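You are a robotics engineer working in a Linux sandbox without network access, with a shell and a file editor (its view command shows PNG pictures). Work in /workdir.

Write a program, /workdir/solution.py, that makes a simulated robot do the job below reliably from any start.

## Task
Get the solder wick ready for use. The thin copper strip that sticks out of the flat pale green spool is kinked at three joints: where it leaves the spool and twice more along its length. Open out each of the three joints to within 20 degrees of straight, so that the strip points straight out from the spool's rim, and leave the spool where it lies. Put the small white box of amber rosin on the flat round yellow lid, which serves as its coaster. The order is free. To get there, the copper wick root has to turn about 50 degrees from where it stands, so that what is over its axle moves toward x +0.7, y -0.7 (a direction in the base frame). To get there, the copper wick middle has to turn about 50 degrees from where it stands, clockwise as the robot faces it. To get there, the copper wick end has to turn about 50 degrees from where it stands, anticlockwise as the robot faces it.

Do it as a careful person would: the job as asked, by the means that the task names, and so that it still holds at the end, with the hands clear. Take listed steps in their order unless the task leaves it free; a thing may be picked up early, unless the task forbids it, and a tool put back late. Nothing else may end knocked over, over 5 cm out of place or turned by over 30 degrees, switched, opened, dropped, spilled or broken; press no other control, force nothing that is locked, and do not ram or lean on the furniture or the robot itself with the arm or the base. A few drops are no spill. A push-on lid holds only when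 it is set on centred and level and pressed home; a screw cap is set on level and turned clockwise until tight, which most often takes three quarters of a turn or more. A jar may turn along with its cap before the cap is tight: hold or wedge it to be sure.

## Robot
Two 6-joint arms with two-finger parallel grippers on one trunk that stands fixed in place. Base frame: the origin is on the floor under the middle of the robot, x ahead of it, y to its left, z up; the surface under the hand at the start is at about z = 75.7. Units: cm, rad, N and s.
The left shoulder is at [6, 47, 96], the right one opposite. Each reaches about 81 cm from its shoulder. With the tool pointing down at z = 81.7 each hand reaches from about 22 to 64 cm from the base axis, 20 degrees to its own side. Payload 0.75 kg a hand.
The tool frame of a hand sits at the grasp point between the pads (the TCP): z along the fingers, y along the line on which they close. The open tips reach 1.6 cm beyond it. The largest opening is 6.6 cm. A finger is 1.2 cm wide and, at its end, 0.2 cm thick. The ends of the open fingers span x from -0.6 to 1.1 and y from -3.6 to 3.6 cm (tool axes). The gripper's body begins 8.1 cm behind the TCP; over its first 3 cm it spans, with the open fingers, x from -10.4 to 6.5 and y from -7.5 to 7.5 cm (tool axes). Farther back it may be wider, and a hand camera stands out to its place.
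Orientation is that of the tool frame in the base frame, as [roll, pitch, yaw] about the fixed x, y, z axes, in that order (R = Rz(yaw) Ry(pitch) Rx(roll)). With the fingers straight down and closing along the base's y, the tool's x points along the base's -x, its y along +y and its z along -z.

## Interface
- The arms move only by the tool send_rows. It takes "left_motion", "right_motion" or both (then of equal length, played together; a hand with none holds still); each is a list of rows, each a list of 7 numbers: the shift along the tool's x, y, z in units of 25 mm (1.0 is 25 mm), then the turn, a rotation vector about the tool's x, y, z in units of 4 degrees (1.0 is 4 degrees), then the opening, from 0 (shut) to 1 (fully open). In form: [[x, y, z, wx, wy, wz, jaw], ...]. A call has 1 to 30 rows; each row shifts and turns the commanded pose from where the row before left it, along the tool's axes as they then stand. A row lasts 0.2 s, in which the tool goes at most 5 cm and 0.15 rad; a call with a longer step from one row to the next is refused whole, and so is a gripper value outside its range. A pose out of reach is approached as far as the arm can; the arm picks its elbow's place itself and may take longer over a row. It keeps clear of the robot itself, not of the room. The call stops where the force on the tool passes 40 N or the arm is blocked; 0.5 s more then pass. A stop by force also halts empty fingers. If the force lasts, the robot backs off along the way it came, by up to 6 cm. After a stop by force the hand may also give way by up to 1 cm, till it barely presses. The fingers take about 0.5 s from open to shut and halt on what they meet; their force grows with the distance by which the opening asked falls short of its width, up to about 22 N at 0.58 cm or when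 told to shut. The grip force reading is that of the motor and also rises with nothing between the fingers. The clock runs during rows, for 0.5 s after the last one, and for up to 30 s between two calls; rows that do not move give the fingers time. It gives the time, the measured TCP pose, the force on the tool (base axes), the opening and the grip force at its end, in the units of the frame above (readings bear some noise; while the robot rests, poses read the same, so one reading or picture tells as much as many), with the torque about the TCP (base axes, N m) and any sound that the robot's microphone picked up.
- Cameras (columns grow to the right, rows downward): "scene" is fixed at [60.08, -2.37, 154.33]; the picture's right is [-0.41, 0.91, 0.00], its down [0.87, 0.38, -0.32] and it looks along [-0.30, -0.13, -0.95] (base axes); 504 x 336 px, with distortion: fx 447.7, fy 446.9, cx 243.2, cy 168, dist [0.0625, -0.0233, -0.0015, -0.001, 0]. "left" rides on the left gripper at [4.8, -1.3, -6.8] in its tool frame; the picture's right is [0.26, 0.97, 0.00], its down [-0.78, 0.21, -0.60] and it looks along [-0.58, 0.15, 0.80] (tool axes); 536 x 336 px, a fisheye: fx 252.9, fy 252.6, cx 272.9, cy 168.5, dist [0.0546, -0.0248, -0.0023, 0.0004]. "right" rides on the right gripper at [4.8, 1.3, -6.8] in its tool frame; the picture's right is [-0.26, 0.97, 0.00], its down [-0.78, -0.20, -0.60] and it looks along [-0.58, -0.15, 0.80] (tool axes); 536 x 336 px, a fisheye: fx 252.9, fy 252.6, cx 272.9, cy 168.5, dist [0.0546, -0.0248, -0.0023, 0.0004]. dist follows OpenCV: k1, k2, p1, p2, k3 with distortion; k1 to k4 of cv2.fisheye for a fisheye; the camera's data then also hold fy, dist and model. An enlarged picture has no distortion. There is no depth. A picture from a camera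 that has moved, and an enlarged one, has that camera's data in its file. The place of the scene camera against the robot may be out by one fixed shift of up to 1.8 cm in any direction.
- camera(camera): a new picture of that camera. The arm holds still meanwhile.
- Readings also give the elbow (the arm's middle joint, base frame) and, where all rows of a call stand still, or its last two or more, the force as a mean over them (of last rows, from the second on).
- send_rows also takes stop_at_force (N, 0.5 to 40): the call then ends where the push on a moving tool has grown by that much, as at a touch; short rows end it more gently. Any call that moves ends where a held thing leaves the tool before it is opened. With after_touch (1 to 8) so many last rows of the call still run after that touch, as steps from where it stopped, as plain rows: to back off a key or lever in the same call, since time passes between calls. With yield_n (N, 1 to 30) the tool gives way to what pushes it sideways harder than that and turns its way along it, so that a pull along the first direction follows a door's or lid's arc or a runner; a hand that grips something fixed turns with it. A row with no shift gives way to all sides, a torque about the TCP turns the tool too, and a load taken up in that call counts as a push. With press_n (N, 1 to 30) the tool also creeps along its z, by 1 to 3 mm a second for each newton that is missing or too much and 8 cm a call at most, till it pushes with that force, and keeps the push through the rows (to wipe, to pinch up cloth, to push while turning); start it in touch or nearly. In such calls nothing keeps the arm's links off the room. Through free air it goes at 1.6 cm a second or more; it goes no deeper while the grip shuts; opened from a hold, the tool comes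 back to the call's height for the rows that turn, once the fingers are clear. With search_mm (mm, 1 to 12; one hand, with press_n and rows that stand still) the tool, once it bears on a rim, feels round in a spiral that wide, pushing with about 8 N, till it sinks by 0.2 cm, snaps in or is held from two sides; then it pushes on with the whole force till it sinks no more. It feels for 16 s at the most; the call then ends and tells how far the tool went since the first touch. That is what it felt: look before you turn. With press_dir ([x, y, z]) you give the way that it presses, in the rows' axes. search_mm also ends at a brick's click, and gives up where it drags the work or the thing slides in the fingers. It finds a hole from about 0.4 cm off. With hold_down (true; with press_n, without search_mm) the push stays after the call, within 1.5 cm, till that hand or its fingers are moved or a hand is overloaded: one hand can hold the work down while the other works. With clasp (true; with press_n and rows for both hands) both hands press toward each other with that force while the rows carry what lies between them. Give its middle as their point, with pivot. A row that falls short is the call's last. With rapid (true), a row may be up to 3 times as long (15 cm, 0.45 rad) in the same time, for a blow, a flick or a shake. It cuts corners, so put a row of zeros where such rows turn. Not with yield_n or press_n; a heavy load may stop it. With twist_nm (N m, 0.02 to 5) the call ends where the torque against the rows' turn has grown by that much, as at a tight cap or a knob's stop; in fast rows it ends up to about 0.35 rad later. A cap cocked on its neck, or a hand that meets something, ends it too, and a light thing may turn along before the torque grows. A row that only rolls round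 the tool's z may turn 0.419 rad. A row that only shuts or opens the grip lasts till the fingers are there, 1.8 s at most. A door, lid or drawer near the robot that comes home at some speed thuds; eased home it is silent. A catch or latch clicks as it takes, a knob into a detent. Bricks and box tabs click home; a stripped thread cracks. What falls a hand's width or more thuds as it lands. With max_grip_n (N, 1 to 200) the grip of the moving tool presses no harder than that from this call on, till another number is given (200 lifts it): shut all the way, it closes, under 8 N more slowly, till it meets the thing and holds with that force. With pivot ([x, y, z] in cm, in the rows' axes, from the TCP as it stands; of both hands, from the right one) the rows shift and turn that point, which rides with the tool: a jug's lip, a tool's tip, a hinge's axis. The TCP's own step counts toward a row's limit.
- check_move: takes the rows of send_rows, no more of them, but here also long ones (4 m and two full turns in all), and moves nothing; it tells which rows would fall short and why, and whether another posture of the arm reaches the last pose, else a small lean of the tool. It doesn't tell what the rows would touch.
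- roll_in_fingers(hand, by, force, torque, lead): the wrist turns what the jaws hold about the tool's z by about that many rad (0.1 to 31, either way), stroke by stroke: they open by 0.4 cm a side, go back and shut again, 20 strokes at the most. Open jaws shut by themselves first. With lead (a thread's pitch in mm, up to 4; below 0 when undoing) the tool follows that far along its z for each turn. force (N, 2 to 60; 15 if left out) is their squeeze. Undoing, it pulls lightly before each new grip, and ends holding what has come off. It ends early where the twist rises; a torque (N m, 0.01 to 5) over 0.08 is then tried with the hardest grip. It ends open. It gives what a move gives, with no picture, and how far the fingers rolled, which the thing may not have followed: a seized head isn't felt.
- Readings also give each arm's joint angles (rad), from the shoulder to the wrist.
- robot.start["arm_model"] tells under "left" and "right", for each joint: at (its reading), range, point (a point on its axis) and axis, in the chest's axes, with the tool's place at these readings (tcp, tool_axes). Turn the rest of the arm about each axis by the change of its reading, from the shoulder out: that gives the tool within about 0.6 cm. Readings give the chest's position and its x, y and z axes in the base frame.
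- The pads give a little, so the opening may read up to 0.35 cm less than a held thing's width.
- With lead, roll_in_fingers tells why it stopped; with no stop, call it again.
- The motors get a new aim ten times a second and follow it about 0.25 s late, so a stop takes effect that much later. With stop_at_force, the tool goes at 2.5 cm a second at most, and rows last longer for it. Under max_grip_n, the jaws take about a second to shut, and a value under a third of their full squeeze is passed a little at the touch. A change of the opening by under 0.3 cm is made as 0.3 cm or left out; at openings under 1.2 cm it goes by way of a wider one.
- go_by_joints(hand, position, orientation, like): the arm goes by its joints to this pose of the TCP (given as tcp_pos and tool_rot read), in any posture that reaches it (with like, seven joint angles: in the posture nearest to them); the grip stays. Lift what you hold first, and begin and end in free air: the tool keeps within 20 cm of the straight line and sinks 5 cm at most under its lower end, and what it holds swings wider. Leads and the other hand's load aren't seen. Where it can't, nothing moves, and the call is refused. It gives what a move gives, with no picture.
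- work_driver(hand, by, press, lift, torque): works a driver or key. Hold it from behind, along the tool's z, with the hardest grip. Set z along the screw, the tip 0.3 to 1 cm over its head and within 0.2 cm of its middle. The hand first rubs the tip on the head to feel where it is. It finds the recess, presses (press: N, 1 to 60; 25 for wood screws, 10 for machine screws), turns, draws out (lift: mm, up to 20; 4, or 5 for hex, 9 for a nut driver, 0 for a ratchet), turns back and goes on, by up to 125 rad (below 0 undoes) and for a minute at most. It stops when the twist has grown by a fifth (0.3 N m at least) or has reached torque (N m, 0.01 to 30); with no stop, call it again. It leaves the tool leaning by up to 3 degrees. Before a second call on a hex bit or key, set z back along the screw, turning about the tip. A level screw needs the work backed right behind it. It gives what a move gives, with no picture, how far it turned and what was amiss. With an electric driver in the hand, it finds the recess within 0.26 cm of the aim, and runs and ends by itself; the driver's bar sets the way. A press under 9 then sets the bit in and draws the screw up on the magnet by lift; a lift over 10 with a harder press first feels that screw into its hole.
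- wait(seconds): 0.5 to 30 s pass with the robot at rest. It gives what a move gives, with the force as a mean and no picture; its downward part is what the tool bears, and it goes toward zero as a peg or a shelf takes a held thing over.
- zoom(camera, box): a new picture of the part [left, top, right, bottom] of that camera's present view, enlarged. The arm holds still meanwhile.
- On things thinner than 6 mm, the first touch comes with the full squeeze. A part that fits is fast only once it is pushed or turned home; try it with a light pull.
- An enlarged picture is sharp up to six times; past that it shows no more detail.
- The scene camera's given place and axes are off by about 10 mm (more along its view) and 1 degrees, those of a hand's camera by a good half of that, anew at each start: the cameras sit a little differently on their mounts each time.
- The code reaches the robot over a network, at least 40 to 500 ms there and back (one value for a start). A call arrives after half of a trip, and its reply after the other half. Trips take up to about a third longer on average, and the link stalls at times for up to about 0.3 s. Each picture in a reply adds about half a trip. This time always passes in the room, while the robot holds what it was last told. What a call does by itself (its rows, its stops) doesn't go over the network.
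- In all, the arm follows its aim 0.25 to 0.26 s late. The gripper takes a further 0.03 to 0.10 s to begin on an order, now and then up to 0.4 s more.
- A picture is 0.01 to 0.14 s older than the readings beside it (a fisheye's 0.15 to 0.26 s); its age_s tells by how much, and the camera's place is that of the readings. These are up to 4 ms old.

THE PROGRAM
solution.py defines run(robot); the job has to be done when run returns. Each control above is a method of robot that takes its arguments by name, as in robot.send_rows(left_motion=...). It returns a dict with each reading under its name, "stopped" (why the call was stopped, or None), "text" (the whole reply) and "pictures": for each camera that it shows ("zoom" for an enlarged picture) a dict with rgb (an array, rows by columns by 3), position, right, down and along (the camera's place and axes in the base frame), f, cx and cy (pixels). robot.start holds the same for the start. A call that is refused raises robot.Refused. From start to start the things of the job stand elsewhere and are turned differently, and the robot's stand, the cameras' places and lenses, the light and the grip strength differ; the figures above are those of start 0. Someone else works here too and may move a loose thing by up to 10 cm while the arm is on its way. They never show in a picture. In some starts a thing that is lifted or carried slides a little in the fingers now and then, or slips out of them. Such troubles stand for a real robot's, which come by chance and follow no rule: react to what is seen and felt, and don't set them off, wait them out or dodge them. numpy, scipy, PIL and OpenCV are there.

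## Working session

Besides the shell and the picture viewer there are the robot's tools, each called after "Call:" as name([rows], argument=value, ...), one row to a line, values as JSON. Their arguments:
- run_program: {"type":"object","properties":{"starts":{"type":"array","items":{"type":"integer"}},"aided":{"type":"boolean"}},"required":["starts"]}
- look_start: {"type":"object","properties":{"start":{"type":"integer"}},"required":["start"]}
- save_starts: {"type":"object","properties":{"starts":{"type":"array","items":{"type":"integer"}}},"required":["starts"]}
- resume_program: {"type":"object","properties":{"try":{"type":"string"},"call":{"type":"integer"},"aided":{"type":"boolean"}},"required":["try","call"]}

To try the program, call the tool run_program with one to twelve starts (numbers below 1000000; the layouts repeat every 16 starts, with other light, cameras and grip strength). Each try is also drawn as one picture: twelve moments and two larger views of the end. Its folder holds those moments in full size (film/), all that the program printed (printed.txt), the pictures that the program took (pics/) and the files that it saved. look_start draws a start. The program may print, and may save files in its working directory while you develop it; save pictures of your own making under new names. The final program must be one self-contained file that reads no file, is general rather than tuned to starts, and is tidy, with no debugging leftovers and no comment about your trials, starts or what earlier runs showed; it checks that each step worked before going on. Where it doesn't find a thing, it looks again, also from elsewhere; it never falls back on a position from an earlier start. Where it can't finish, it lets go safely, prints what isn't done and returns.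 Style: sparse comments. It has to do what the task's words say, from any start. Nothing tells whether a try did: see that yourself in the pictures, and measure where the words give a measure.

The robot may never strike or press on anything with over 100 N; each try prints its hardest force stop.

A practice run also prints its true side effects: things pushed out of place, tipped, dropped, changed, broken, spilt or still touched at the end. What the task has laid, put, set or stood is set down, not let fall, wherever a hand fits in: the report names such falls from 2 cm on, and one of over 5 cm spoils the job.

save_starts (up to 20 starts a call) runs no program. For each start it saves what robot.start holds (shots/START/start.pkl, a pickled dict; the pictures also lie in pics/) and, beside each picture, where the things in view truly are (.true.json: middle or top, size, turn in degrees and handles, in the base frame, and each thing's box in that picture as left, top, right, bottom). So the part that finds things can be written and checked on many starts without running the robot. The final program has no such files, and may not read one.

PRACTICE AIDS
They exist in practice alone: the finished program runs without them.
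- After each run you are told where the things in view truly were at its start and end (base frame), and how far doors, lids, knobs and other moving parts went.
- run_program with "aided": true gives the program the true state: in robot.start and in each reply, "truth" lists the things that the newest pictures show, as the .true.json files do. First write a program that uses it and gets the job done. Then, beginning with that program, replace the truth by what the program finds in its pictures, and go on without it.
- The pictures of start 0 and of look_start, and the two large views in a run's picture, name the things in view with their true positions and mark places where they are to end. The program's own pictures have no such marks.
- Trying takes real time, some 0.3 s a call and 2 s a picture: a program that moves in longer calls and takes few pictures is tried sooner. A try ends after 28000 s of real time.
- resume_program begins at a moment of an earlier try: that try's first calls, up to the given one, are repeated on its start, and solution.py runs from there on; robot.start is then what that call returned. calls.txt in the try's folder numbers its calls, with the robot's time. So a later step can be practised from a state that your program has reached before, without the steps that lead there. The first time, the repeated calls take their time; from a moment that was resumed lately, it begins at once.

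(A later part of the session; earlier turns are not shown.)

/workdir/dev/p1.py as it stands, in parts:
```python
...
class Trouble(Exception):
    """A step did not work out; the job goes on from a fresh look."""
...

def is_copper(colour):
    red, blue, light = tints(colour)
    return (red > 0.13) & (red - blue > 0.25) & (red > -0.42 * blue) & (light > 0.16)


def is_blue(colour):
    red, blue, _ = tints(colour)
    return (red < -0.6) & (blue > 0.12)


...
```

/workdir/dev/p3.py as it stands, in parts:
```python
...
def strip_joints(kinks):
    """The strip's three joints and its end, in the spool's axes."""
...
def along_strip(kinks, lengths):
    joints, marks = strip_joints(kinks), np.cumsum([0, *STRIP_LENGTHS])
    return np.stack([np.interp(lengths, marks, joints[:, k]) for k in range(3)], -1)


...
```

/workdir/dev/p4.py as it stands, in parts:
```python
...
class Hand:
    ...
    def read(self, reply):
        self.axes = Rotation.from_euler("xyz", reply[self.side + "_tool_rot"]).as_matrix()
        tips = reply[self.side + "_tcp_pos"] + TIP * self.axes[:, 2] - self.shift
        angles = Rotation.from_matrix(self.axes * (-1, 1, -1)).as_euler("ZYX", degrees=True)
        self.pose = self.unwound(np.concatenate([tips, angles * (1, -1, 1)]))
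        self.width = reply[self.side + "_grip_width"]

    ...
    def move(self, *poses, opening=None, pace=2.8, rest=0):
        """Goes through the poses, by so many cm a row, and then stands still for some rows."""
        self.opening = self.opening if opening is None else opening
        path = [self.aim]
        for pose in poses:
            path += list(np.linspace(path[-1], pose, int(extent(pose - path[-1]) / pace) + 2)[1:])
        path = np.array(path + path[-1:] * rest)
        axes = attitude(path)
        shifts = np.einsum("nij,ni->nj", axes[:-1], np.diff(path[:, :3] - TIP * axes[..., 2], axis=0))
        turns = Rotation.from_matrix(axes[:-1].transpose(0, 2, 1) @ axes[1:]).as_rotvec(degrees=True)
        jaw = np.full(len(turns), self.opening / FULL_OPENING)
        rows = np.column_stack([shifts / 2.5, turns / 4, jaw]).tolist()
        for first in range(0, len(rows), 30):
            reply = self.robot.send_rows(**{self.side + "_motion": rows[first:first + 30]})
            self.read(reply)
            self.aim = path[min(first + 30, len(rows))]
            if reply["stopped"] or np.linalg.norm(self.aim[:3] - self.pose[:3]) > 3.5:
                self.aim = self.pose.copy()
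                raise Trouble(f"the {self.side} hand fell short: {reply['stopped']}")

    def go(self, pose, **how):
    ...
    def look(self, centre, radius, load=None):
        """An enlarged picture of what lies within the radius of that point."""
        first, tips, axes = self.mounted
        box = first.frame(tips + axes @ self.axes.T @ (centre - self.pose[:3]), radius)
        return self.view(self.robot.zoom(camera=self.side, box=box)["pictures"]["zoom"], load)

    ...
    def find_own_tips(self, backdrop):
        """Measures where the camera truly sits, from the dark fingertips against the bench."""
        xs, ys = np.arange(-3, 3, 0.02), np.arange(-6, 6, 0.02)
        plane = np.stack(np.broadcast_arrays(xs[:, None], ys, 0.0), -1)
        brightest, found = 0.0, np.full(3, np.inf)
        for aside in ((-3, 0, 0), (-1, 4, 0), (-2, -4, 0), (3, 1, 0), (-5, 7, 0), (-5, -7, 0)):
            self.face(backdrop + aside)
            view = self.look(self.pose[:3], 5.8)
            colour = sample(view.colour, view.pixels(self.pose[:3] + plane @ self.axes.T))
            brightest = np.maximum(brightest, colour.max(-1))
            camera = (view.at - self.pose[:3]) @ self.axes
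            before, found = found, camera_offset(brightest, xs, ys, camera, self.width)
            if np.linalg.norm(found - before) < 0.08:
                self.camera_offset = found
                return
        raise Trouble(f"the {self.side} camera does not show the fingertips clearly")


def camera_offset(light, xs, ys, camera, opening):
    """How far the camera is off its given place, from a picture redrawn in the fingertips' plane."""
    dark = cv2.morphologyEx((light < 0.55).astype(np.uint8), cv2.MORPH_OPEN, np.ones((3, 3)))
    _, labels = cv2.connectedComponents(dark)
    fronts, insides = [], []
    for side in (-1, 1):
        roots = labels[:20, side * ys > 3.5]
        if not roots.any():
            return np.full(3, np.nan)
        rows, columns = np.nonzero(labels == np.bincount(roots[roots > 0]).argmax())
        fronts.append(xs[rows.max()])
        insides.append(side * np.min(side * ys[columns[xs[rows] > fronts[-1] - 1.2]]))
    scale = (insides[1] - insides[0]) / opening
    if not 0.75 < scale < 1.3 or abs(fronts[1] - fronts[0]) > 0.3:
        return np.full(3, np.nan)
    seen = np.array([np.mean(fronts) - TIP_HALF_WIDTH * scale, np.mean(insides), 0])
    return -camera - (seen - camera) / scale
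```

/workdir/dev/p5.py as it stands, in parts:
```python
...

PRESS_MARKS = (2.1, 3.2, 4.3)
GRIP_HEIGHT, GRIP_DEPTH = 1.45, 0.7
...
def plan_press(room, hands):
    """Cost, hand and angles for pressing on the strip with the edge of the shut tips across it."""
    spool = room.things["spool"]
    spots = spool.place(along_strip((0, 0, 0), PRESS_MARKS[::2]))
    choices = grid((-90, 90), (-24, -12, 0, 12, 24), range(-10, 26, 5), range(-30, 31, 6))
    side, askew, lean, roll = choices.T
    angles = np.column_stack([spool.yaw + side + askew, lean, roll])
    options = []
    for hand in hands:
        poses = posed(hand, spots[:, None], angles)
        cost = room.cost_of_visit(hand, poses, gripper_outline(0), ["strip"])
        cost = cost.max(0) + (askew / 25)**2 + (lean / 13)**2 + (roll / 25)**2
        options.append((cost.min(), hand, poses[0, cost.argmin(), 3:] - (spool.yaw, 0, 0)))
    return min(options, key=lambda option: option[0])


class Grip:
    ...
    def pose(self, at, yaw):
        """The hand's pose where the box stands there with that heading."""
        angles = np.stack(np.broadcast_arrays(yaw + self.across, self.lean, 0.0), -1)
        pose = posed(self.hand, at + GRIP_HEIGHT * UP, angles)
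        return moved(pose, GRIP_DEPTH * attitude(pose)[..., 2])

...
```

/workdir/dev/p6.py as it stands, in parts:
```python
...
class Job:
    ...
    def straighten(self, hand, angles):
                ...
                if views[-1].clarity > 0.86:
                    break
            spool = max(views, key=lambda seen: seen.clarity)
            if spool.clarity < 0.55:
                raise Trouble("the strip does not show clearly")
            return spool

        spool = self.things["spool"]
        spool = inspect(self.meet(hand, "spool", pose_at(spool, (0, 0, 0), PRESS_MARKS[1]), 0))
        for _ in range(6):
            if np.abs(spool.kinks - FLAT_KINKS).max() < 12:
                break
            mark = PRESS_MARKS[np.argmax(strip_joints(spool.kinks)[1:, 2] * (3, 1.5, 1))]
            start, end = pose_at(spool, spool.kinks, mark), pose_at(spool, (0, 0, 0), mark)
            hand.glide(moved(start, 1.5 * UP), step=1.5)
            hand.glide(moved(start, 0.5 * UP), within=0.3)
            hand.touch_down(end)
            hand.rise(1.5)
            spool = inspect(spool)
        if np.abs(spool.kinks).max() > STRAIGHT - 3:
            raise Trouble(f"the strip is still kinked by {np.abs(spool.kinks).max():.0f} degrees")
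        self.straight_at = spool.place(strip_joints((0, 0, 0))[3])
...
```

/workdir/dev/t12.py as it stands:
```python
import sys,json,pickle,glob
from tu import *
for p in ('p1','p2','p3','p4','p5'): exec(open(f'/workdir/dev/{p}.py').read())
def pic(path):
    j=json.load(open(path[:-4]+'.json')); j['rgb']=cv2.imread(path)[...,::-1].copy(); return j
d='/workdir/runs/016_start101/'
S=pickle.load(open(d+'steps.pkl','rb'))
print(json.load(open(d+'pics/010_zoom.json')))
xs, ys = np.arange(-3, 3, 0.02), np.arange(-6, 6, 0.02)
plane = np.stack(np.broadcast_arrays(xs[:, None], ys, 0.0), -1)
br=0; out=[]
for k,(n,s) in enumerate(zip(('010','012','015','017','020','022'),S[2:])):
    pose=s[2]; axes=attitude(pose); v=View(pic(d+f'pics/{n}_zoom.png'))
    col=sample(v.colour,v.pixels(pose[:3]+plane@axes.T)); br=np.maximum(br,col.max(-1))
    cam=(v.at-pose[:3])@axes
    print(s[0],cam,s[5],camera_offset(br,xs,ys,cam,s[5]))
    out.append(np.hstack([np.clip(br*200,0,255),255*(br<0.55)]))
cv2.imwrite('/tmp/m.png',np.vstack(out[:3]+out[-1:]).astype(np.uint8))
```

View /tmp/m.png

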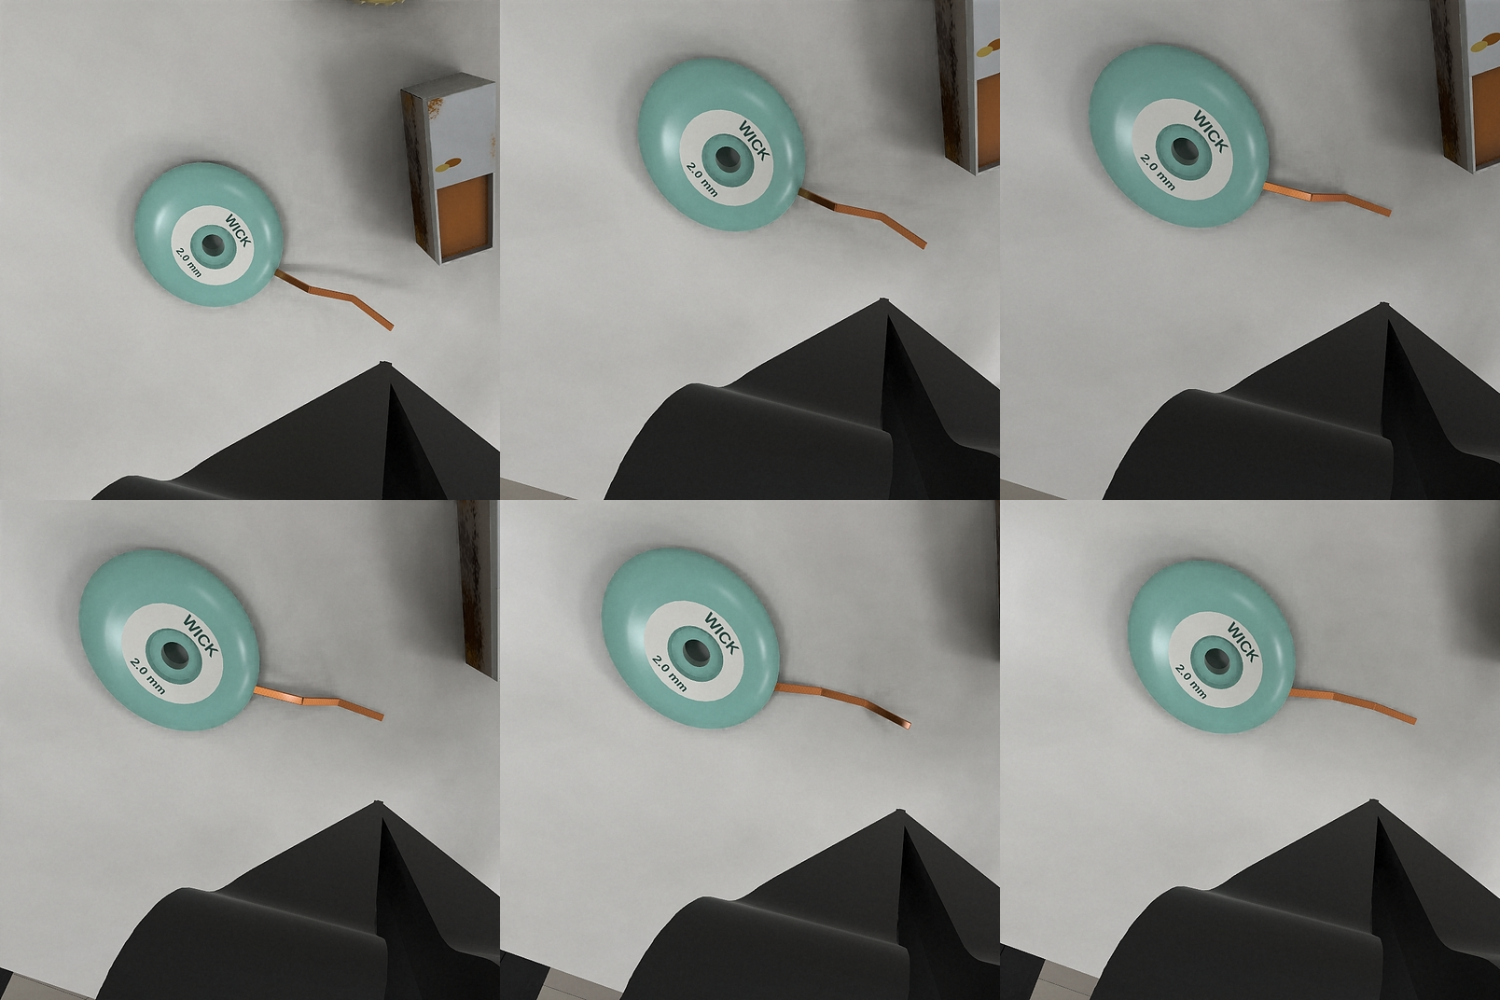

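```bash
cd /workdir/dev; python3 - <<'E'
import re
s=open('p4.py').read()
s=s.replace('''> 3.5:
                self.aim = self.pose.copy()
                raise Trouble(f"the {self.side} hand fell short: {reply['stopped']}")''','''> 5.5:
                self.aim = self.pose.copy()
                raise Trouble(f"the {self.side} hand fell short: {reply['stopped'] or 'out of reach'}")''')
s=s.replace("xs, ys = np.arange(-3, 3, 0.02), np.arange(-6, 6, 0.02)","xs, ys = np.arange(-3, 3.6, 0.02), np.arange(-6.6, 6.6, 0.02)")
s=s.replace("view = self.look(self.pose[:3], 5.8)","view = self.look(self.pose[:3], 6.4)")
old=s[s.index("    fronts, insides = [], []"):s.index("    scale = (insides")]
new='''    fronts, insides = [], []
    for side in (-1, 1):
        roots = labels[:, side * ys > 4.5]
        if not roots.any():
            return np.full(3, np.nan)
        rows, columns = np.nonzero(labels == np.bincount(roots[roots > 0]).argmax())
        x, y = xs[rows], side * ys[columns]
        inside = y[x > x.max() - 1.2].min()
        fronts.append(x[y < inside + 0.3].max())
        insides.append(side * inside)
'''
s=s.replace(old,new)
open('p4.py','w').write(s)
s=open('p5.py').read()
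s=s.replace("PRESS_MARKS = (2.1, 3.2, 4.3)","PEAK, VALLEY, END = 1.45, 3.05, 4.3")
s=s.replace("along_strip((0, 0, 0), PRESS_MARKS[::2])","along_strip((0, 0, 0), (PEAK, END))")
open('p5.py','w').write(s)
s=open('p6.py').read()
s=s.replace("PRESS_MARKS[1]","VALLEY")
s=s.replace('''            mark = PRESS_MARKS[np.argmax(strip_joints(spool.kinks)[1:, 2] * (3, 1.5, 1))]
''','''            # Tips that came down on a steep slope would squeeze the strip away, and the spool with it.
            peak, valley, end = strip_joints(spool.kinks)[1:, 2]
            mark = VALLEY if valley > 0.6 else PEAK if 4 * peak > end else END
''')
open('p6.py','w').write(s)
s=open('p1.py').read()
a=s.index("def is_copper"); b=s.index("def is_blue")
open('p1.py','w').write(s[:a]+s[b:])
E
grep -n "is_copper\|PRESS_MARKS" p?.py d2.py; sed -i 's/xs, ys = np.arange(-3, 3, 0.02), np.arange(-6, 6, 0.02)/xs, ys = np.arange(-3, 3.6, 0.02), np.arange(-6.6, 6.6, 0.02)/' t12.py; python3 t12.py; python3 t4.py "range(16)"
```

```text
{'position': [23.79, -3.68, 96.94], 'right': [0.5252, 0.8481, 0.0687], 'down': [0.4937, -0.3694, 0.7872], 'along': [0.6931, -0.3796, -0.6128], 'f': 390.4, 'cx': 276.2, 'cy': 337.8, 'age_s': 0.194}
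7 [ 4.71  1.38 -8.46] 6.6 [-1.39 -0.14  0.48]
9 [ 4.71  1.34 -8.43] 6.6 [-1.41 -0.12  0.53]
11 [ 4.75  1.35 -8.45] 6.6 [-1.41 -0.12  0.53]
13 [ 4.69  1.36 -8.43] 6.6 [-1.39 -0.12  0.53]
15 [ 4.65  1.34 -8.44] 6.6 [-1.35 -0.12  0.53]
17 [ 4.77  1.37 -8.47] 6.6 [-1.36 -0.12  0.53]
0 press 0.0 right [45.  0.  0.] | box 3.4 right w 2.0 lean 33 yaw 11->21 skew -16.0 gap 4.6 up 2.4 1.2s
1 press 0.3 right [45.  5. -6.] | box 1.2 right w 2.0 lean 33 yaw 11->38 skew 0.0 gap 6.6 up 2.4 1.2s
2 press 1.0 left [-135.    0.   24.] | box 2.8 left w 4.8 lean 36 yaw -53->-53 skew 0.0 gap 44.3 up 2.4 1.3s
3 press 1.5 right [ 57.  10. -18.] | box 1.7 left w 4.8 lean 30 yaw -57->-52 skew 0.0 gap 37.0 up 2.4 1.8s
4 press 0.0 right [45.  0.  0.] | box 0.7 right w 2.0 lean 30 yaw -48->-0 skew 0.0 gap 11.3 up 2.4 1.5s
5 press 0.2 right [45.  5. -6.] | box 1.7 right w 4.8 lean 30 yaw -16->8 skew 0.0 gap 5.8 up 2.4 1.3s
6 press 0.2 right [ 45.   0. -12.] | box 2.7 left w 2.0 lean 39 yaw -59->-22 skew 0.0 gap 40.5 up 2.4 1.9s
7 press 0.4 right [ 45.   5. -12.] | box 4.1 right w 4.8 lean 36 yaw -57->0 skew 0.0 gap 4.2 up 2.4 1.3s
8 press 0.0 right [45.  0.  0.] | box 5.0 right w 4.8 lean 36 yaw 20->23 skew 0.0 gap 8.0 up 2.4 1.2s
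9 press 0.5 left [-135.    0.   18.] | box 1.8 left w 4.8 lean 33 yaw -16->0 skew 0.0 gap 33.3 up 2.4 1.3s
10 press 0.3 right [45.  0. -6.] | box 5.5 right w 2.0 lean 27 yaw -34->-8 skew 0.0 gap 3.4 up 2.4 2.1s
    box 0.8 left w 2.0 lean 33 yaw -8->-37 skew 0.0 gap 42.1 up 2.4 2.9s
11 press 0.2 right [ 45.   0. -12.] | box 3.5 right w 4.8 lean 36 yaw 19->45 skew 0.0 gap 3.2 up 2.4 1.3s
12 press 0.2 right [45.  5. -6.] | box 1.0 right w 2.0 lean 30 yaw -67->-8 skew 0.0 gap 11.1 up 2.4 1.7s
13 press 1.5 right [ 57.  10. -18.] | box 14.1 right w 2.0 lean 45 yaw -7->29 skew -16.0 gap 0.9 up 2.4 1.8s
14 press 0.5 left [-135.    0.   18.] | box 0.7 left w 2.0 lean 30 yaw 21->-0 skew 0.0 gap 28.5 up 2.4 1.3s
15 press 0.1 left [-135.    0.    6.] | box 4.5 left w 2.0 lean 42 yaw 24->23 skew 0.0 gap 25.4 up 2.4 1.2s
```

```bash
cd /workdir/dev; ./mk.sh p1.py p2.py p3.py p4.py p5.py p6.py d2.py
```

```text
1195 /workdir/solution.py
```

Call:
run_program(starts=[101,105,106,107,108,109,110,111])

```text
start 101: the program ran to its end; ended at 541 s after 386 calls; force stops 0; side effects: flux tub/cap was pushed out of place; picture: runs/017_start101/film.png
truly, at the start (base frame, cm): rosin box middle [57.7, -20.1, 76.1], turned 74.0 degrees; flux tub lid middle [56.0, -5.0, 75.4], turned -90.0 degrees; microscope head middle [41.2, -50.0, 104.8], slid to -0.0 (shut -2.0, open 2.0); flux paste tub middle [46.9, -36.4, 77.8], turned 164.0 degrees; dust blower middle [41.8, -44.6, 78.8]; microscope cord middle [63.3, -41.9, 85.1]; battery cell pack middle [58.0, -39.3, 78.2], turned -90.0 degrees; heat tape roll middle [56.9, -39.5, 77.0], turned -90.0 degrees; solder wick spool middle [47.0, -11.0, 75.4], turned -90.0 degrees; grey chip middle [44.6,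 -54.2, 76.1], turned -94.0 degrees; green chip middle [45.8, -55.6, 76.1], turned -94.0 degrees; ports drawer middle [70.3, -12.1, 86.1], slid to 0.0 (shut 0.0, open 9.5); solder paste jar middle [41.6, -58.0, 77.5], turned 10.0 degrees; cameras drawer middle [70.3, 8.0, 86.1], slid to 0.0 (shut 0.0, open 9.5); speakers drawer middle [70.3, 1.3, 86.1], slid to 0.0 (shut 0.0, open 9.5); paste jar lid middle [48.5, -58.1, 76.4], turned -90.0 degrees
truly, at the end (base frame, cm): copper wick middle middle [49.9, -14.9, 75.1], turned to 6.5 degrees (shut -60.0, open 60.0); copper wick end middle [50.9, -16.2, 75.0], turned to 1.3 degrees (shut -60.0, open 60.0); rosin box middle [54.6, -15.0, 77.0], turned 87.0 degrees; flux tub lid middle [54.7, -15.2, 75.4], turned -104.0 degrees; microscope head middle [41.2, -50.0, 104.8], slid to -0.0 (shut -2.0, open 2.0); solder wick spool middle [47.2, -11.2, 75.4], turned -92.0 degrees; dust blower middle [41.8, -44.6, 78.8]; flux paste tub middle [46.9, -36.4, 77.8], turned 164.0 degrees
truly, parts that move: microscope head slides from -20 (shut) to 20 (open) mm: -0 at the start, -0 to -0 on the way, -0 at the end; ports drawer slides from 0 (shut) to 95 (open) mm: 0 at the start, 0 to 0 on the way, 0 at the end; cameras drawer slides from 0 (shut) to 95 (open) mm: 0 at the start, 0 to 0 on the way, 0 at the end; speakers drawer slides from 0 (shut) to 95 (open) mm: 0 at the start, 0 to 0 on the way, 0 at the end; keys drawer slides from 0 (shut) to 95 (open) mm: 0 at the start, 0 to 0 on the way, 0 at the end; copper wick root turns from -60 (shut) to 60 (open) degrees: 49.9 at the start, -10.2 to 49.9 on the way, -8 at the end; copper wick middle turns from -60 (shut) to 60 (open) degrees: -50 at the start, -54 to 11.5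 on the way, 6.5 at the end; copper wick end turns from -60 (shut) to 60 (open) degrees: 50 at the start, 1.3 to 50 on the way, 1.3 at the end
[161] Looking again: the lid is no longer where it was
[177] Looking again: the right camera lost the box
[258] Looking again: the lid is no longer where it was
[320] Looking again: the lid is no longer where it was
[386] The strip is straight and the box stands on the lid.

start 105: the program ran to its end; ended at 180 s after 179 calls; force stops 0; side effects: none; picture: runs/017_start105/film.png
truly, at the start (base frame, cm): copper wick root middle [43.5, 1.8, 75.9], turned to 49.9 degrees (shut -60.0, open 60.0); copper wick middle middle [44.4, 0.8, 76.5], turned to -50.0 degrees (shut -60.0, open 60.0); copper wick end middle [45.3, -0.2, 77.2], turned to 50.0 degrees (shut -60.0, open 60.0); rosin box middle [49.7, 2.0, 76.1], turned -106.0 degrees; flux tub lid middle [51.0, 10.0, 75.4], turned -90.0 degrees; cameras drawer middle [65.3, 23.0, 86.1], slid to 0.0 (shut 0.0, open 9.5); flux paste tub middle [36.5, -20.2, 77.8], turned 138.0 degrees; microscope head middle [36.2, -35.0, 104.8], slid to -0.0 (shut -2.0, open 2.0); speakers drawer middle [65.3, 16.3, 86.1], slid to 0.0 (shut 0.0, open 9.5); chips drawer middle [65.3, 23.0, 81.4], slid to 0.0 (shut 0.0, open 9.5); shields drawer middle [65.3, 16.3, 81.4], slid to 0.0 (shut 0.0, open 9.5); motors drawer middle [65.3, 9.6, 86.1], slid to 0.0 (shut 0.0, open 9.5); solder wick spool middle [42.0, 4.0, 75.4], turned -90.0 degrees; ring light thumbscrew middle [33.8, -39.3, 97.1], turned to -0.0 degrees (shut 0.0, open 360.0); dust blower middle [36.8, -29.6, 78.8]; parts cabinet middle [66.1, 13.0, 82.2], turned -90.0 degrees
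truly, at the end (base frame, cm): copper wick root middle [43.3, 2.2, 75.2], turned to -8.3 degrees (shut -60.0, open 60.0); copper wick middle middle [44.4, 1.1, 75.1], turned to 7.0 degrees (shut -60.0, open 60.0); copper wick end middle [45.4, -0.3, 75.0], turned to 1.2 degrees (shut -60.0, open 60.0); rosin box middle [50.9, 9.9, 77.0], turned -95.0 degrees; flux tub lid middle [51.2, 9.8, 75.4], turned -90.0 degrees; zoom knob middle [32.2, -37.3, 99.7], turned to 0.0 degrees (shut 0.0, open 270.0); microscope head middle [36.2, -35.0, 104.8], slid to -0.0 (shut -2.0, open 2.0); ring light thumbscrew middle [33.8, -39.3, 97.1], turned to -0.0 degrees (shut 0.0, open 360.0); flux paste tub middle [36.5, -20.2, 77.8], turned 138.0 degrees; dust blower middle [36.8, -29.6, 78.8]; solder wick spool middle [41.6, 4.6, 75.4], turned -90.0 degrees; solder paste jar middle [36.6, -43.0, 77.5], turned 10.0 degrees; grey chip middle [39.6, -39.2, 76.1], turned -94.0 degrees; soldering iron middle [27.1, -49.5, 76.4], turned 180.0 degrees; green chip middle [40.8, -40.6, 76.1], turned -94.0 degrees
truly, parts that move: copper wick root turns from -60 (shut) to 60 (open) degrees: 49.9 at the start, -9.8 to 49.9 on the way, -8.3 at the end; copper wick middle turns from -60 (shut) to 60 (open) degrees: -50 at the start, -55.7 to 10.6 on the way, 7 at the end; copper wick end turns from -60 (shut) to 60 (open) degrees: 50 at the start, 1.2 to 50 on the way, 1.2 at the end; cameras drawer slides from 0 (shut) to 95 (open) mm: 0 at the start, 0 to 0 on the way, 0 at the end; microscope head slides from -20 (shut) to 20 (open) mm: -0 at the start, -0 to -0 on the way, -0 at the end; speakers drawer slides from 0 (shut) to 95 (open) mm: 0 at the start, 0 to 0 on the way, 0 at the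 end; chips drawer slides from 0 (shut) to 95 (open) mm: 0 at the start, 0 to 0 on the way, 0 at the end; shields drawer slides from 0 (shut) to 95 (open) mm: 0 at the start, 0 to 0 on the way, 0 at the end
[179] The strip is straight and the box stands on the lid.

start 106: the program ran to its end; ended at 390 s after 318 calls; force stops 0; side effects: none; picture: runs/017_start106/film.png
truly, at the start (base frame, cm): rosin box middle [49.8, -20.0, 76.1], turned 146.0 degrees; flux tub lid middle [59.0, 3.4, 75.4], turned -90.0 degrees; ring light switch middle [47.9, -41.2, 102.3], turned to 44.0 degrees (shut 0.0, open 44.0); microscope head middle [41.2, -45.0, 104.8], slid to -0.0 (shut -2.0, open 2.0); zoom knob middle [37.2, -47.3, 99.7], turned to 0.0 degrees (shut 0.0, open 270.0); flux paste tub middle [42.3, -31.0, 77.8], turned 67.0 degrees; dust blower middle [41.8, -39.7, 78.8]; microscope cord middle [63.3, -36.9, 85.1]; battery cell pack middle [58.0, -34.4, 78.2], turned -90.0 degrees; heat tape roll middle [56.9, -34.5, 77.0], turned -90.0 degrees; solder wick spool middle [47.0, -6.0, 75.4], turned -90.0 degrees; grey chip middle [44.6, -49.2, 76.1], turned -94.0 degrees; green chip middle [45.8, -50.6, 76.1], turned -94.0 degrees; solder paste jar middle [41.6, -53.0, 77.5], turned 10.0 degrees; paste jar lid middle [48.5, -53.1, 76.4], turned -90.0 degrees; glue tube middle [52.2, -56.5, 77.2], turned 174.0 degrees
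truly, at the end (base frame, cm): rosin box middle [57.2, 2.9, 77.0], turned 159.0 degrees; flux tub lid middle [57.0, 3.0, 75.4], turned -90.0 degrees; zoom knob middle [37.2, -47.3, 99.7], turned to 0.0 degrees (shut 0.0, open 270.0); flux paste tub middle [42.3, -31.0, 77.8], turned 67.0 degrees; microscope head middle [41.2, -45.0, 104.8], slid to -0.0 (shut -2.0, open 2.0); ring light thumbscrew middle [38.8, -49.3, 97.1], turned to -0.0 degrees (shut 0.0, open 360.0); dust blower middle [41.8, -39.7, 78.8]; ring light switch middle [47.9, -41.2, 102.3], turned to 44.0 degrees (shut 0.0, open 44.0)
truly, parts that move: ring light switch turns from 0 (shut) to 44 (open) degrees: 44 at the start, 44 to 44 on the way, 44 at the end; microscope head slides from -20 (shut) to 20 (open) mm: -0 at the start, -0 to -0 on the way, -0 at the end; zoom knob turns from 0 (shut) to 270 (open) degrees: 0 at the start, 0 to 0 on the way, 0 at the end; copper wick root turns from -60 (shut) to 60 (open) degrees: 49.9 at the start, -10.3 to 49.9 on the way, -8.8 at the end; copper wick middle turns from -60 (shut) to 60 (open) degrees: -50 at the start, -55 to 10.6 on the way, 8 at the end; copper wick end turns from -60 (shut) to 60 (open) degrees: 50 at the start, 0.7 to 50 on the way, 0.7 at the end; ports drawer slides from 0 (shut) to 95 (open) mm: 0 at the start, 0 to 0 on the way, 0 at the end; keys drawer slides from 0 (shut) to 95 (open) mm: 0 at the start, 0 to 0 on the way, 0 at the end
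[115] Looking again: the right camera lost the box
[318] The strip is straight and the box stands on the lid.

start 107: the program ran to its end; ended at 230 s after 204 calls; force stops 0; side effects: none; picture: runs/017_start107/film.png
truly, at the start (base frame, cm): rosin box middle [53.5, -9.7, 76.1], turned -71.0 degrees; flux tub lid middle [54.0, 3.5, 75.4], turned -90.0 degrees; microscope head middle [36.2, -45.0, 104.8], slid to -0.0 (shut -2.0, open 2.0); zoom knob middle [32.2, -47.3, 99.7], turned to 0.0 degrees (shut 0.0, open 270.0); flux paste tub middle [42.6, -32.2, 77.8], turned -82.0 degrees; ring light thumbscrew middle [33.8, -49.3, 97.1], turned to -0.0 degrees (shut 0.0, open 360.0); dust blower middle [36.8, -39.7, 78.8]; solder wick spool middle [42.0, -6.0, 75.4], turned -90.0 degrees; battery cell pack middle [53.0, -34.3, 78.2], turned -90.0 degrees; heat tape roll middle [51.9, -34.5, 77.0], turned -90.0 degrees; microscope cord middle [58.3, -36.9, 85.1]; grey chip middle [39.6, -49.2, 76.1], turned -94.0 degrees; green chip middle [40.8, -50.6, 76.1], turned -94.0 degrees; solder paste jar middle [36.6, -53.0, 77.5], turned 10.0 degrees; motors drawer middle [68.3, 3.1, 86.1], slid to 0.0 (shut 0.0, open 9.5); speakers drawer middle [68.3, 9.8, 86.1], slid to 0.0 (shut 0.0, open 9.5)
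truly, at the end (base frame, cm): rosin box middle [54.0, 3.6, 77.0], turned 40.0 degrees; flux tub lid middle [54.0, 3.5, 75.4], turned -90.0 degrees; microscope head middle [36.2, -45.0, 104.8], slid to -0.0 (shut -2.0, open 2.0); dust blower middle [36.8, -39.7, 78.8]; ring light switch middle [42.9, -41.2, 102.3], turned to 44.0 degrees (shut 0.0, open 44.0); flux paste tub middle [42.6, -32.2, 77.8], turned -82.0 degrees; solder wick spool middle [42.3, -5.9, 75.4], turned -94.0 degrees
truly, parts that move: microscope head slides from -20 (shut) to 20 (open) mm: -0 at the start, -0 to -0 on the way, -0 at the end; zoom knob turns from 0 (shut) to 270 (open) degrees: 0 at the start, 0 to 0 on the way, 0 at the end; ring light thumbscrew turns from 0 (shut) to 360 (open) degrees: -0 at the start, -0 to -0 on the way, -0 at the end; motors drawer slides from 0 (shut) to 95 (open) mm: 0 at the start, 0 to 0 on the way, 0 at the end; speakers drawer slides from 0 (shut) to 95 (open) mm: 0 at the start, 0 to 0 on the way, 0 at the end; ports drawer slides from 0 (shut) to 95 (open) mm: 0 at the start, 0 to 0 on the way, 0 at the end; cameras drawer slides from 0 (shut) to 95 (open) mm: 0 at the start, 0 to 0 on the way, 0 at the end; trays drawer slides from 0 (shut) to 95 (open) mm: 0 at the start, 0 to 0 on the way, 0 at the end
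[125] Looking again: the right camera lost the box
[204] The strip is straight and the box stands on the lid.

start 108: the program ran to its end; ended at 206 s after 200 calls; force stops 0; side effects: none; picture: runs/017_start108/film.png
truly, at the start (base frame, cm): rosin box middle [42.5, -17.6, 76.1], turned -67.0 degrees; flux tub lid middle [51.1, -5.0, 75.4], turned -90.0 degrees; microscope head middle [36.2, -50.0, 104.8], slid to -0.0 (shut -2.0, open 2.0); zoom knob middle [32.2, -52.3, 99.7], turned to 0.0 degrees (shut 0.0, open 270.0); solder wick spool middle [42.0, -11.0, 75.4], turned -90.0 degrees; flux paste tub middle [34.6, -36.1, 77.8], turned -6.0 degrees; dust blower middle [36.8, -44.7, 78.8]; speakers drawer middle [65.4, 1.3, 86.1], slid to 0.0 (shut 0.0, open 9.5); cameras drawer middle [65.4, 8.0, 86.1], slid to 0.0 (shut 0.0, open 9.5); motors drawer middle [65.4, -5.4, 86.1], slid to 0.0 (shut 0.0, open 9.5); shields drawer middle [65.4, 1.3, 81.4], slid to 0.0 (shut 0.0, open 9.5); chips drawer middle [65.4, 8.0, 81.4], slid to 0.0 (shut 0.0, open 9.5); microscope cord middle [58.3, -41.9, 85.1]; battery cell pack middle [53.0, -39.3, 78.2], turned -90.0 degrees; heat tape roll middle [51.9, -39.5, 77.0], turned -90.0 degrees; trays drawer middle [65.4, -5.4, 81.4], slid to 0.0 (shut 0.0, open 9.5)
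truly, at the end (base frame, cm): rosin box middle [51.1, -5.0, 77.0], turned -9.0 degrees; flux tub lid middle [51.2, -4.8, 75.4], turned -90.0 degrees; flux paste tub middle [34.6, -36.1, 77.8], turned -6.0 degrees; solder wick spool middle [42.8, -10.1, 75.4], turned -90.0 degrees; microscope head middle [36.2, -50.0, 104.8], slid to -0.0 (shut -2.0, open 2.0); dust blower middle [36.8, -44.7, 78.8]; ring light switch middle [42.9, -46.2, 102.3], turned to 44.0 degrees (shut 0.0, open 44.0)
truly, parts that move: microscope head slides from -20 (shut) to 20 (open) mm: -0 at the start, -0 to -0 on the way, -0 at the end; zoom knob turns from 0 (shut) to 270 (open) degrees: 0 at the start, 0 to 0 on the way, 0 at the end; speakers drawer slides from 0 (shut) to 95 (open) mm: 0 at the start, 0 to 0 on the way, 0 at the end; cameras drawer slides from 0 (shut) to 95 (open) mm: 0 at the start, 0 to 0 on the way, 0 at the end; motors drawer slides from 0 (shut) to 95 (open) mm: 0 at the start, 0 to 0 on the way, 0 at the end; shields drawer slides from 0 (shut) to 95 (open) mm: 0 at the start, 0 to 0 on the way, 0 at the end; chips drawer slides from 0 (shut) to 95 (open) mm: 0 at the start, 0 to 0 on the way, 0 at the end; trays drawer slides from 0 (shut) to 95 (open) mm: 0 at the start, 0 to 0 on the way, 0 at the end
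[200] The strip is straight and the box stands on the lid.

start 109: the program ran to its end; ended at 186 s after 190 calls; force stops 0; side effects: none; picture: runs/017_start109/film.png
truly, at the start (base frame, cm): rosin box middle [57.0, -14.3, 76.1], turned -171.0 degrees; flux tub lid middle [56.0, 5.0, 75.4], turned -90.0 degrees; ring light switch middle [47.9, -36.2, 102.3], turned to 44.0 degrees (shut 0.0, open 44.0); flux paste tub middle [41.4, -25.8, 77.8], turned 23.0 degrees; microscope head middle [41.2, -40.0, 104.8], slid to -0.0 (shut -2.0, open 2.0); dust blower middle [41.8, -34.7, 78.8]; solder wick spool middle [47.0, -1.0, 75.4], turned -90.0 degrees; battery cell pack middle [58.0, -29.4, 78.2], turned -90.0 degrees; heat tape roll middle [56.9, -29.5, 77.0], turned -90.0 degrees; focus knob middle [51.1, -47.6, 96.5], turned to -0.2 degrees (shut -300.0, open 300.0); microscope cord middle [63.3, -31.9, 85.1]; grey chip middle [44.6, -44.2, 76.1], turned -94.0 degrees; speakers drawer middle [70.3, 11.3, 86.1], slid to 0.0 (shut 0.0, open 9.5); cameras drawer middle [70.3, 18.0, 86.1], slid to 0.0 (shut 0.0, open 9.5); green chip middle [45.8, -45.6, 76.1], turned -94.0 degrees; solder paste jar middle [41.6, -48.0, 77.5], turned 10.0 degrees
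truly, at the end (base frame, cm): rosin box middle [55.9, 5.7, 77.0], turned -146.0 degrees; flux tub lid middle [55.9, 4.9, 75.4], turned -90.0 degrees; zoom knob middle [37.2, -42.3, 99.7], turned to 0.0 degrees (shut 0.0, open 270.0); flux paste tub middle [41.4, -25.8, 77.8], turned 23.0 degrees; microscope head middle [41.2, -40.0, 104.8], slid to -0.0 (shut -2.0, open 2.0); ring light thumbscrew middle [38.8, -44.3, 97.1], turned to -0.0 degrees (shut 0.0, open 360.0); dust blower middle [41.8, -34.7, 78.8]; ring light switch middle [47.9, -36.2, 102.3], turned to 44.0 degrees (shut 0.0, open 44.0)
truly, parts that move: ring light switch turns from 0 (shut) to 44 (open) degrees: 44 at the start, 44 to 44 on the way, 44 at the end; microscope head slides from -20 (shut) to 20 (open) mm: -0 at the start, -0 to -0 on the way, -0 at the end; focus knob turns from -300 (shut) to 300 (open) degrees: -0.2 at the start, -0.2 to -0.2 on the way, -0.2 at the end; speakers drawer slides from 0 (shut) to 95 (open) mm: 0 at the start, 0 to 0 on the way, 0 at the end; cameras drawer slides from 0 (shut) to 95 (open) mm: 0 at the start, 0 to 0 on the way, 0 at the end; motors drawer slides from 0 (shut) to 95 (open) mm: 0 at the start, 0 to 0 on the way, 0 at the end; shields drawer slides from 0 (shut) to 95 (open) mm: 0 at the start, 0 to 0 on the way, 0 at the end; chips drawer slides from 0 (shut) to 95 (open) mm: 0 at the start, 0 to 0 on the way, 0 at the end
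[190] The strip is straight and the box stands on the lid.

start 110: the program ran to its end; ended at 225 s after 178 calls; force stops 0; side effects: none; picture: runs/017_start110/film.png
truly, at the start (base frame, cm): rosin box middle [48.2, 4.0, 76.1], turned 21.0 degrees; flux tub lid middle [57.8, 10.0, 75.4], turned -90.0 degrees; ring light switch middle [42.9, -31.2, 102.3], turned to 44.0 degrees (shut 0.0, open 44.0); microscope head middle [36.2, -35.0, 104.8], slid to -0.0 (shut -2.0, open 2.0); zoom knob middle [32.2, -37.3, 99.7], turned to 0.0 degrees (shut 0.0, open 270.0); flux paste tub middle [42.1, -22.3, 77.8], turned -83.0 degrees; dust blower middle [36.8, -29.7, 78.8]; solder wick spool middle [42.0, 4.0, 75.4], turned -90.0 degrees; battery cell pack middle [53.0, -24.3, 78.2], turned -90.0 degrees; heat tape roll middle [51.9, -24.5, 77.0], turned -90.0 degrees; microscope cord middle [58.3, -26.9, 85.1]; grey chip middle [39.6, -39.2, 76.1], turned -94.0 degrees; green chip middle [40.8, -40.6, 76.1], turned -94.0 degrees; solder paste jar middle [36.6, -43.0, 77.5], turned 10.0 degrees; paste jar lid middle [43.5, -43.1, 76.4], turned -90.0 degrees; speakers drawer middle [72.1, 16.3, 86.1], slid to 0.0 (shut 0.0, open 9.5)
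truly, at the end (base frame, cm): rosin box middle [57.9, 10.1, 77.0], turned 44.0 degrees; flux tub lid middle [58.1, 9.7, 75.4], turned -90.0 degrees; microscope head middle [36.2, -35.0, 104.8], slid to -0.0 (shut -2.0, open 2.0); dust blower middle [36.8, -29.7, 78.8]; flux paste tub middle [42.1, -22.3, 77.8], turned -83.0 degrees; solder wick spool middle [41.5, 4.5, 75.4], turned -90.0 degrees; solder paste jar middle [36.6, -43.0, 77.5], turned 10.0 degrees; grey chip middle [39.6, -39.2, 76.1], turned -94.0 degrees; soldering iron middle [27.1, -49.5, 76.4], turned 180.0 degrees; green chip middle [40.8, -40.6, 76.1], turned -94.0 degrees
truly, parts that move: ring light switch turns from 0 (shut) to 44 (open) degrees: 44 at the start, 44 to 44 on the way, 44 at the end; microscope head slides from -20 (shut) to 20 (open) mm: -0 at the start, -0 to -0 on the way, -0 at the end; zoom knob turns from 0 (shut) to 270 (open) degrees: 0 at the start, 0 to 0 on the way, 0 at the end; speakers drawer slides from 0 (shut) to 95 (open) mm: 0 at the start, 0 to 0 on the way, 0 at the end; motors drawer slides from 0 (shut) to 95 (open) mm: 0 at the start, 0 to 0 on the way, 0 at the end; cameras drawer slides from 0 (shut) to 95 (open) mm: 0 at the start, 0 to 0 on the way, 0 at the end; ports drawer slides from 0 (shut) to 95 (open) mm: 0 at the start, 0 to 0 on the way, 0 at the end; copper wick root turns from -60 (shut) to 60 (open) degrees: 49.9 at the start, -10.4 to 49.9 on the way, -9.6 at the end
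[178] The strip is straight and the box stands on the lid.

start 111: the program ran to its end; ended at 414 s after 242 calls; force stops 0; side effects: none; picture: runs/017_start111/film.png
truly, at the start (base frame, cm): copper wick root middle [43.5, 6.7, 75.9], turned to 49.9 degrees (shut -60.0, open 60.0); copper wick middle middle [44.4, 5.8, 76.5], turned to -50.0 degrees (shut -60.0, open 60.0); copper wick end middle [45.3, 4.8, 77.2], turned to 50.0 degrees (shut -60.0, open 60.0); rosin box middle [52.6, 7.8, 76.1], turned -156.0 degrees; flux tub lid middle [49.7, 15.0, 75.4], turned -90.0 degrees; flux paste tub middle [37.8, -15.3, 77.8], turned -9.0 degrees; speakers drawer middle [64.0, 21.3, 86.1], slid to 0.0 (shut 0.0, open 9.5); cameras drawer middle [64.0, 28.0, 86.1], slid to 0.0 (shut 0.0, open 9.5); solder wick spool middle [42.0, 9.0, 75.4], turned -90.0 degrees; motors drawer middle [64.0, 14.6, 86.1], slid to 0.0 (shut 0.0, open 9.5); shields drawer middle [64.0, 21.3, 81.4], slid to 0.0 (shut 0.0, open 9.5); dust blower middle [36.8, -24.7, 78.8]; chips drawer middle [64.0, 28.0, 81.4], slid to 0.0 (shut 0.0, open 9.5); trays drawer middle [64.0, 14.6, 81.4], slid to 0.0 (shut 0.0, open 9.5); parts cabinet middle [64.9, 18.0, 82.2], turned -90.0 degrees; ports drawer middle [64.0, 7.9, 86.1], slid to 0.0 (shut 0.0, open 9.5)
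truly, at the end (base frame, cm): copper wick root middle [43.8, 6.2, 75.2], turned to -8.9 degrees (shut -60.0, open 60.0); copper wick middle middle [45.0, 5.1, 75.1], turned to 8.2 degrees (shut -60.0, open 60.0); copper wick end middle [46.0, 3.8, 75.0], turned to 0.6 degrees (shut -60.0, open 60.0); rosin box middle [54.0, -2.1, 76.1], turned -154.0 degrees; flux tub lid middle [49.7, 15.0, 75.4], turned -90.0 degrees; ring light thumbscrew middle [33.8, -34.3, 96.6], turned to -0.0 degrees (shut 0.0, open 360.0); microscope head middle [36.2, -30.0, 104.2], slid to -0.56 (shut -2.0, open 2.0); dust blower middle [36.8, -24.7, 78.8]; flux paste tub middle [37.8, -15.3, 77.8], turned -9.0 degrees; solder paste jar middle [36.6, -38.0, 77.5], turned 10.0 degrees; soldering iron middle [27.1, -44.5, 76.4], turned 180.0 degrees; grey chip middle [39.6, -34.2, 76.1], turned -94.0 degrees; solder wick spool middle [42.1, 8.6, 75.4], turned -89.0 degrees; green chip middle [40.8, -35.6, 76.1], turned -94.0 degrees; phone main board middle [34.4, -48.8, 77.3], turned -64.0 degrees; paste jar lid middle [43.5, -38.1, 76.4], turned -90.0 degrees
truly, parts that move: copper wick root turns from -60 (shut) to 60 (open) degrees: 49.9 at the start, -10.1 to 49.9 on the way, -8.9 at the end; copper wick middle turns from -60 (shut) to 60 (open) degrees: -50 at the start, -54 to 10.2 on the way, 8.2 at the end; copper wick end turns from -60 (shut) to 60 (open) degrees: 50 at the start, 0.6 to 50 on the way, 0.6 at the end; speakers drawer slides from 0 (shut) to 95 (open) mm: 0 at the start, 0 to 0 on the way, 0 at the end; cameras drawer slides from 0 (shut) to 95 (open) mm: 0 at the start, 0 to 0 on the way, 0 at the end; motors drawer slides from 0 (shut) to 95 (open) mm: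 0 at the start, 0 to 0 on the way, 0 at the end; shields drawer slides from 0 (shut) to 95 (open) mm: 0 at the start, 0 to 0 on the way, 0 at the end; chips drawer slides from 0 (shut) to 95 (open) mm: 0 at the start, 0 to 0 on the way, 0 at the end
left camera lost the box
[127] Looking again: the right hand fell short: stopped in row 2 (right hand): the arm was blocked (forearm on something outside); the commanded pose is now the measured one
[136] Looking again: the right hand fell short: stopped in row 1 (right hand): the arm was blocked (forearm on something outside); the commanded pose is now the measured one
[145] Looking again: the right hand fell short: stopped in row 3 (right hand): the arm was blocked (forearm on something outside); the commanded pose is now the measured one
[154] Looking again: the right hand fell short: stopped in row 3 (right hand): the arm was blocked (forearm on something outside); the commanded pose is now the measured one
[163] Looking again: the right hand fell short: stopped in row 3 (right hand): the arm was blocked (forearm on something outside); the commanded pose is now the measured one
[172] Looking again: the right hand fell short: stopped in row 3 (right hand): the arm was blocked (forearm on something outside); the commanded pose is now the measured one
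[180] Looking again: the right hand fell short: stopped in row 2 (right hand): the arm was blocked (forearm on something outside); the commanded pose is now the measured one
[188] Looking again: the right hand fell short: stopped in row 2 (right hand): the arm was blocked (forearm on something outside); the commanded pose is now the measured one
[196] Looking again: the right hand fell short: stopped in row 2 (right hand): the arm was blocked (forearm on something outside); the commanded pose is now the measured one
[204] Looking again: the right hand fell short: stopped in row 2 (right hand): the arm was blocked (forearm on something outside); the commanded pose is now the measured one
[212] Looking again: the right hand fell short: stopped in row 2 (right hand): the arm was blocked (forearm on something outside); the commanded pose is now the measured one
[220] Looking again: the right hand fell short: stopped in row 2 (right hand): the arm was blocked (forearm on something outside); the commanded pose is now the measured one
[228] Looking again: the right hand fell short: stopped in row 2 (right hand): the arm was blocked (forearm on something outside); the commanded pose is now the measured one
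[237] Looking again: the right hand fell short: stopped in row 1 (right hand): the arm was blocked (forearm on something outside); the commanded pose is now the measured one
[242] Not done: put the box on the lid
```

```bash
cd /workdir/dev; python3 rs.py 017; grep -v "sight.*spool" ../runs/017_start101/trace.txt | sed -n 12,200p | cut -c1-120
```

```text
017_start101 spool 0.3/-4 lid 10.1 off 0.3 kinks [-8.  6.  2.] looks 4 touch 7 align [2.7 1.2 0.6 0.2 0.3 0.3 0.1] F 27 spare 5.59 NONE 4
017_start105 spool 0.8/0 lid 0.3 off 0.2 kinks [-10.  11.  -1.] looks 4 touch 4 align [1.  0.4 0.6] F 28 spare 5.49 NONE 0
017_start106 spool 0.8/1 lid 2.0 off 0.4 kinks [-10.   9.   0.] looks 5 touch 6 align [2.2 1.5 1.1 0.5 0.4 1.6] F 36 spare 3.19 NONE 3
017_start107 spool 0.3/-4 lid 0.0 off 0.0 kinks [-8.  5.  2.] looks 4 touch 4 align [0.8 0.4 0.3 0.8] F 37 spare 2.90 NONE 1
017_start108 spool 1.2/-0 lid 0.2 off 0.1 kinks [-7.  4.  3.] looks 5 touch 5 align [1.4 1.8 1.7] F 28 spare 5.12 NONE 0
017_start109 spool 0.3/5 lid 0.2 off 0.7 kinks [-8.  5.  3.] looks 4 touch 4 align [1.9 0.3 0.9] F 36 spare 1.86 NONE 0
017_start110 spool 0.7/0 lid 0.4 off 0.4 kinks [-10.  12.  -4.] looks 4 touch 4 align [1.1 0.7 0.3] F 34 spare 2.90 NONE 0
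017_start111 spool 0.4/1 lid 0.0 off 17.8 kinks [-10.  12.  -1.] looks 4 touch 3 align [1.3 0.1 0.6 3.6 0.8 0.1 0.  0.1 0.1 0.1 0.1 0.  0.  0.  0.1 0.  0.1 0.1] F 33 spare 11.72 NONE 1
104 sight 10 lid scene [56.41 -6.05 75.  ] 0
105 sight 11 box scene [ 57.76 -20.87  75.  ] 73
105 choose 2.12 right 4.80 270 36 [56.41 -6.05 75.9 ]
107 sight 12 box hand [ 0.32  0.56 -0.12] 4
107 align right [ 0.32  0.56 -0.12] [-0.05  2.03  0.29]
113 sight 13 box hand [-0.07 -0.15  0.06] -1
116 sight 14 box hand [-0.01 -0.07 -0.03] 0
121 glide [-0.06  0.05  0.04]
122 grasp 4.77 [0.09 0.09 0.04]
136 sight 15 lid hand NONE
154 touch_down [ 0.04 -0.03  2.35] lag -1.19 F [-6.8, -4.7, -3.6] w 4.77
161 >> Looking again: the lid is no longer where it was
169 sight 17 lid scene [ 56.93 -10.24  75.  ] 0
170 sight 18 box scene [ 57.81 -20.77  75.  ] 75
170 choose 2.19 right 4.80 270 36 [ 56.93 -10.24  75.9 ]
172 sight 19 box hand [ 0.04 -0.19  0.29] 5
172 align right [ 0.04 -0.19  0.29] [-0.01  1.84  0.57]
177 sight 20 box hand NONE
177 >> Looking again: the right camera lost the box
189 sight 22 lid scene [ 56.93 -10.24  75.  ] 0
190 sight 23 box scene [ 52.05 -26.06  75.  ] 75
190 choose 1.80 right 4.80 270 33 [ 56.93 -10.24  75.9 ]
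192 sight 24 box hand [-0.1  -0.28 -0.06] 5
192 align right [-0.1  -0.28 -0.06] [-0.12  1.56  0.52]
197 sight 25 box hand [-0.15 -0.08 -0.26] 0
200 sight 26 box hand [-0.16  0.    0.03] 1
205 glide [ 0.04 -0.01  0.03]
206 grasp 4.77 [0.28 0.11 0.11]
221 sight 27 lid hand NONE
251 touch_down [-0.32 -0.08  0.21] lag -0.20 F [-0.3, -0.6, -1.0] w 4.77
258 >> Looking again: the lid is no longer where it was
266 sight 29 lid scene [ 55.58 -14.48  75.  ] 0
267 sight 30 box scene [ 51.71 -26.17  75.  ] 76
267 choose 1.66 right 4.80 270 27 [ 55.58 -14.48  75.9 ]
269 sight 31 box hand [ 0.21 -0.21  0.  ] 5
269 align right [ 0.21 -0.21  0.  ] [0.1  1.35 0.52]
274 sight 32 box hand [-0.17 -0.11 -0.22] 0
277 sight 33 box hand [-0.07  0.14 -0.02] -1
282 glide [0.05 0.07 0.06]
283 grasp 4.77 [0.17 0.11 0.01]
296 sight 34 lid hand NONE
313 touch_down [ 0.05 -0.01  2.73] lag -0.98 F [-4.4, -3.1, -4.9] w 4.77
320 >> Looking again: the lid is no longer where it was
328 sight 36 lid scene [ 55.01 -15.83  75.  ] 0
329 sight 37 box scene [ 51.64 -26.05  75.  ] 75
329 choose 1.50 right 4.80 270 24 [ 55.01 -15.83  75.9 ]
331 sight 38 box hand [ 0.04 -0.08 -0.03] 5
331 align right [ 0.04 -0.08 -0.03] [0.13 1.27 0.49]
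336 sight 39 box hand [-0.13 -0.08 -0.11] 0
339 sight 40 box hand [-0.08  0.07 -0.01] 0
344 glide [-0.05  0.08  0.1 ]
345 grasp 4.77 [0.1  0.18 0.05]
356 sight 41 lid hand [-0.43  0.56  0.17] 0
368 touch_down [-0.06 -0.05 -0.18] lag 0.02 F [-10.5, -6.9, 4.0] w 4.77
385 sight 43 lid scene [ 54.93 -16.    75.  ] 0
386 sight 44 box scene [ 54.84 -15.73  75.9 ] 86
386 >> The strip is straight and the box stands on the lid.
386 max force 43 [21.1 16.6 -4.9] spare 5.59
```

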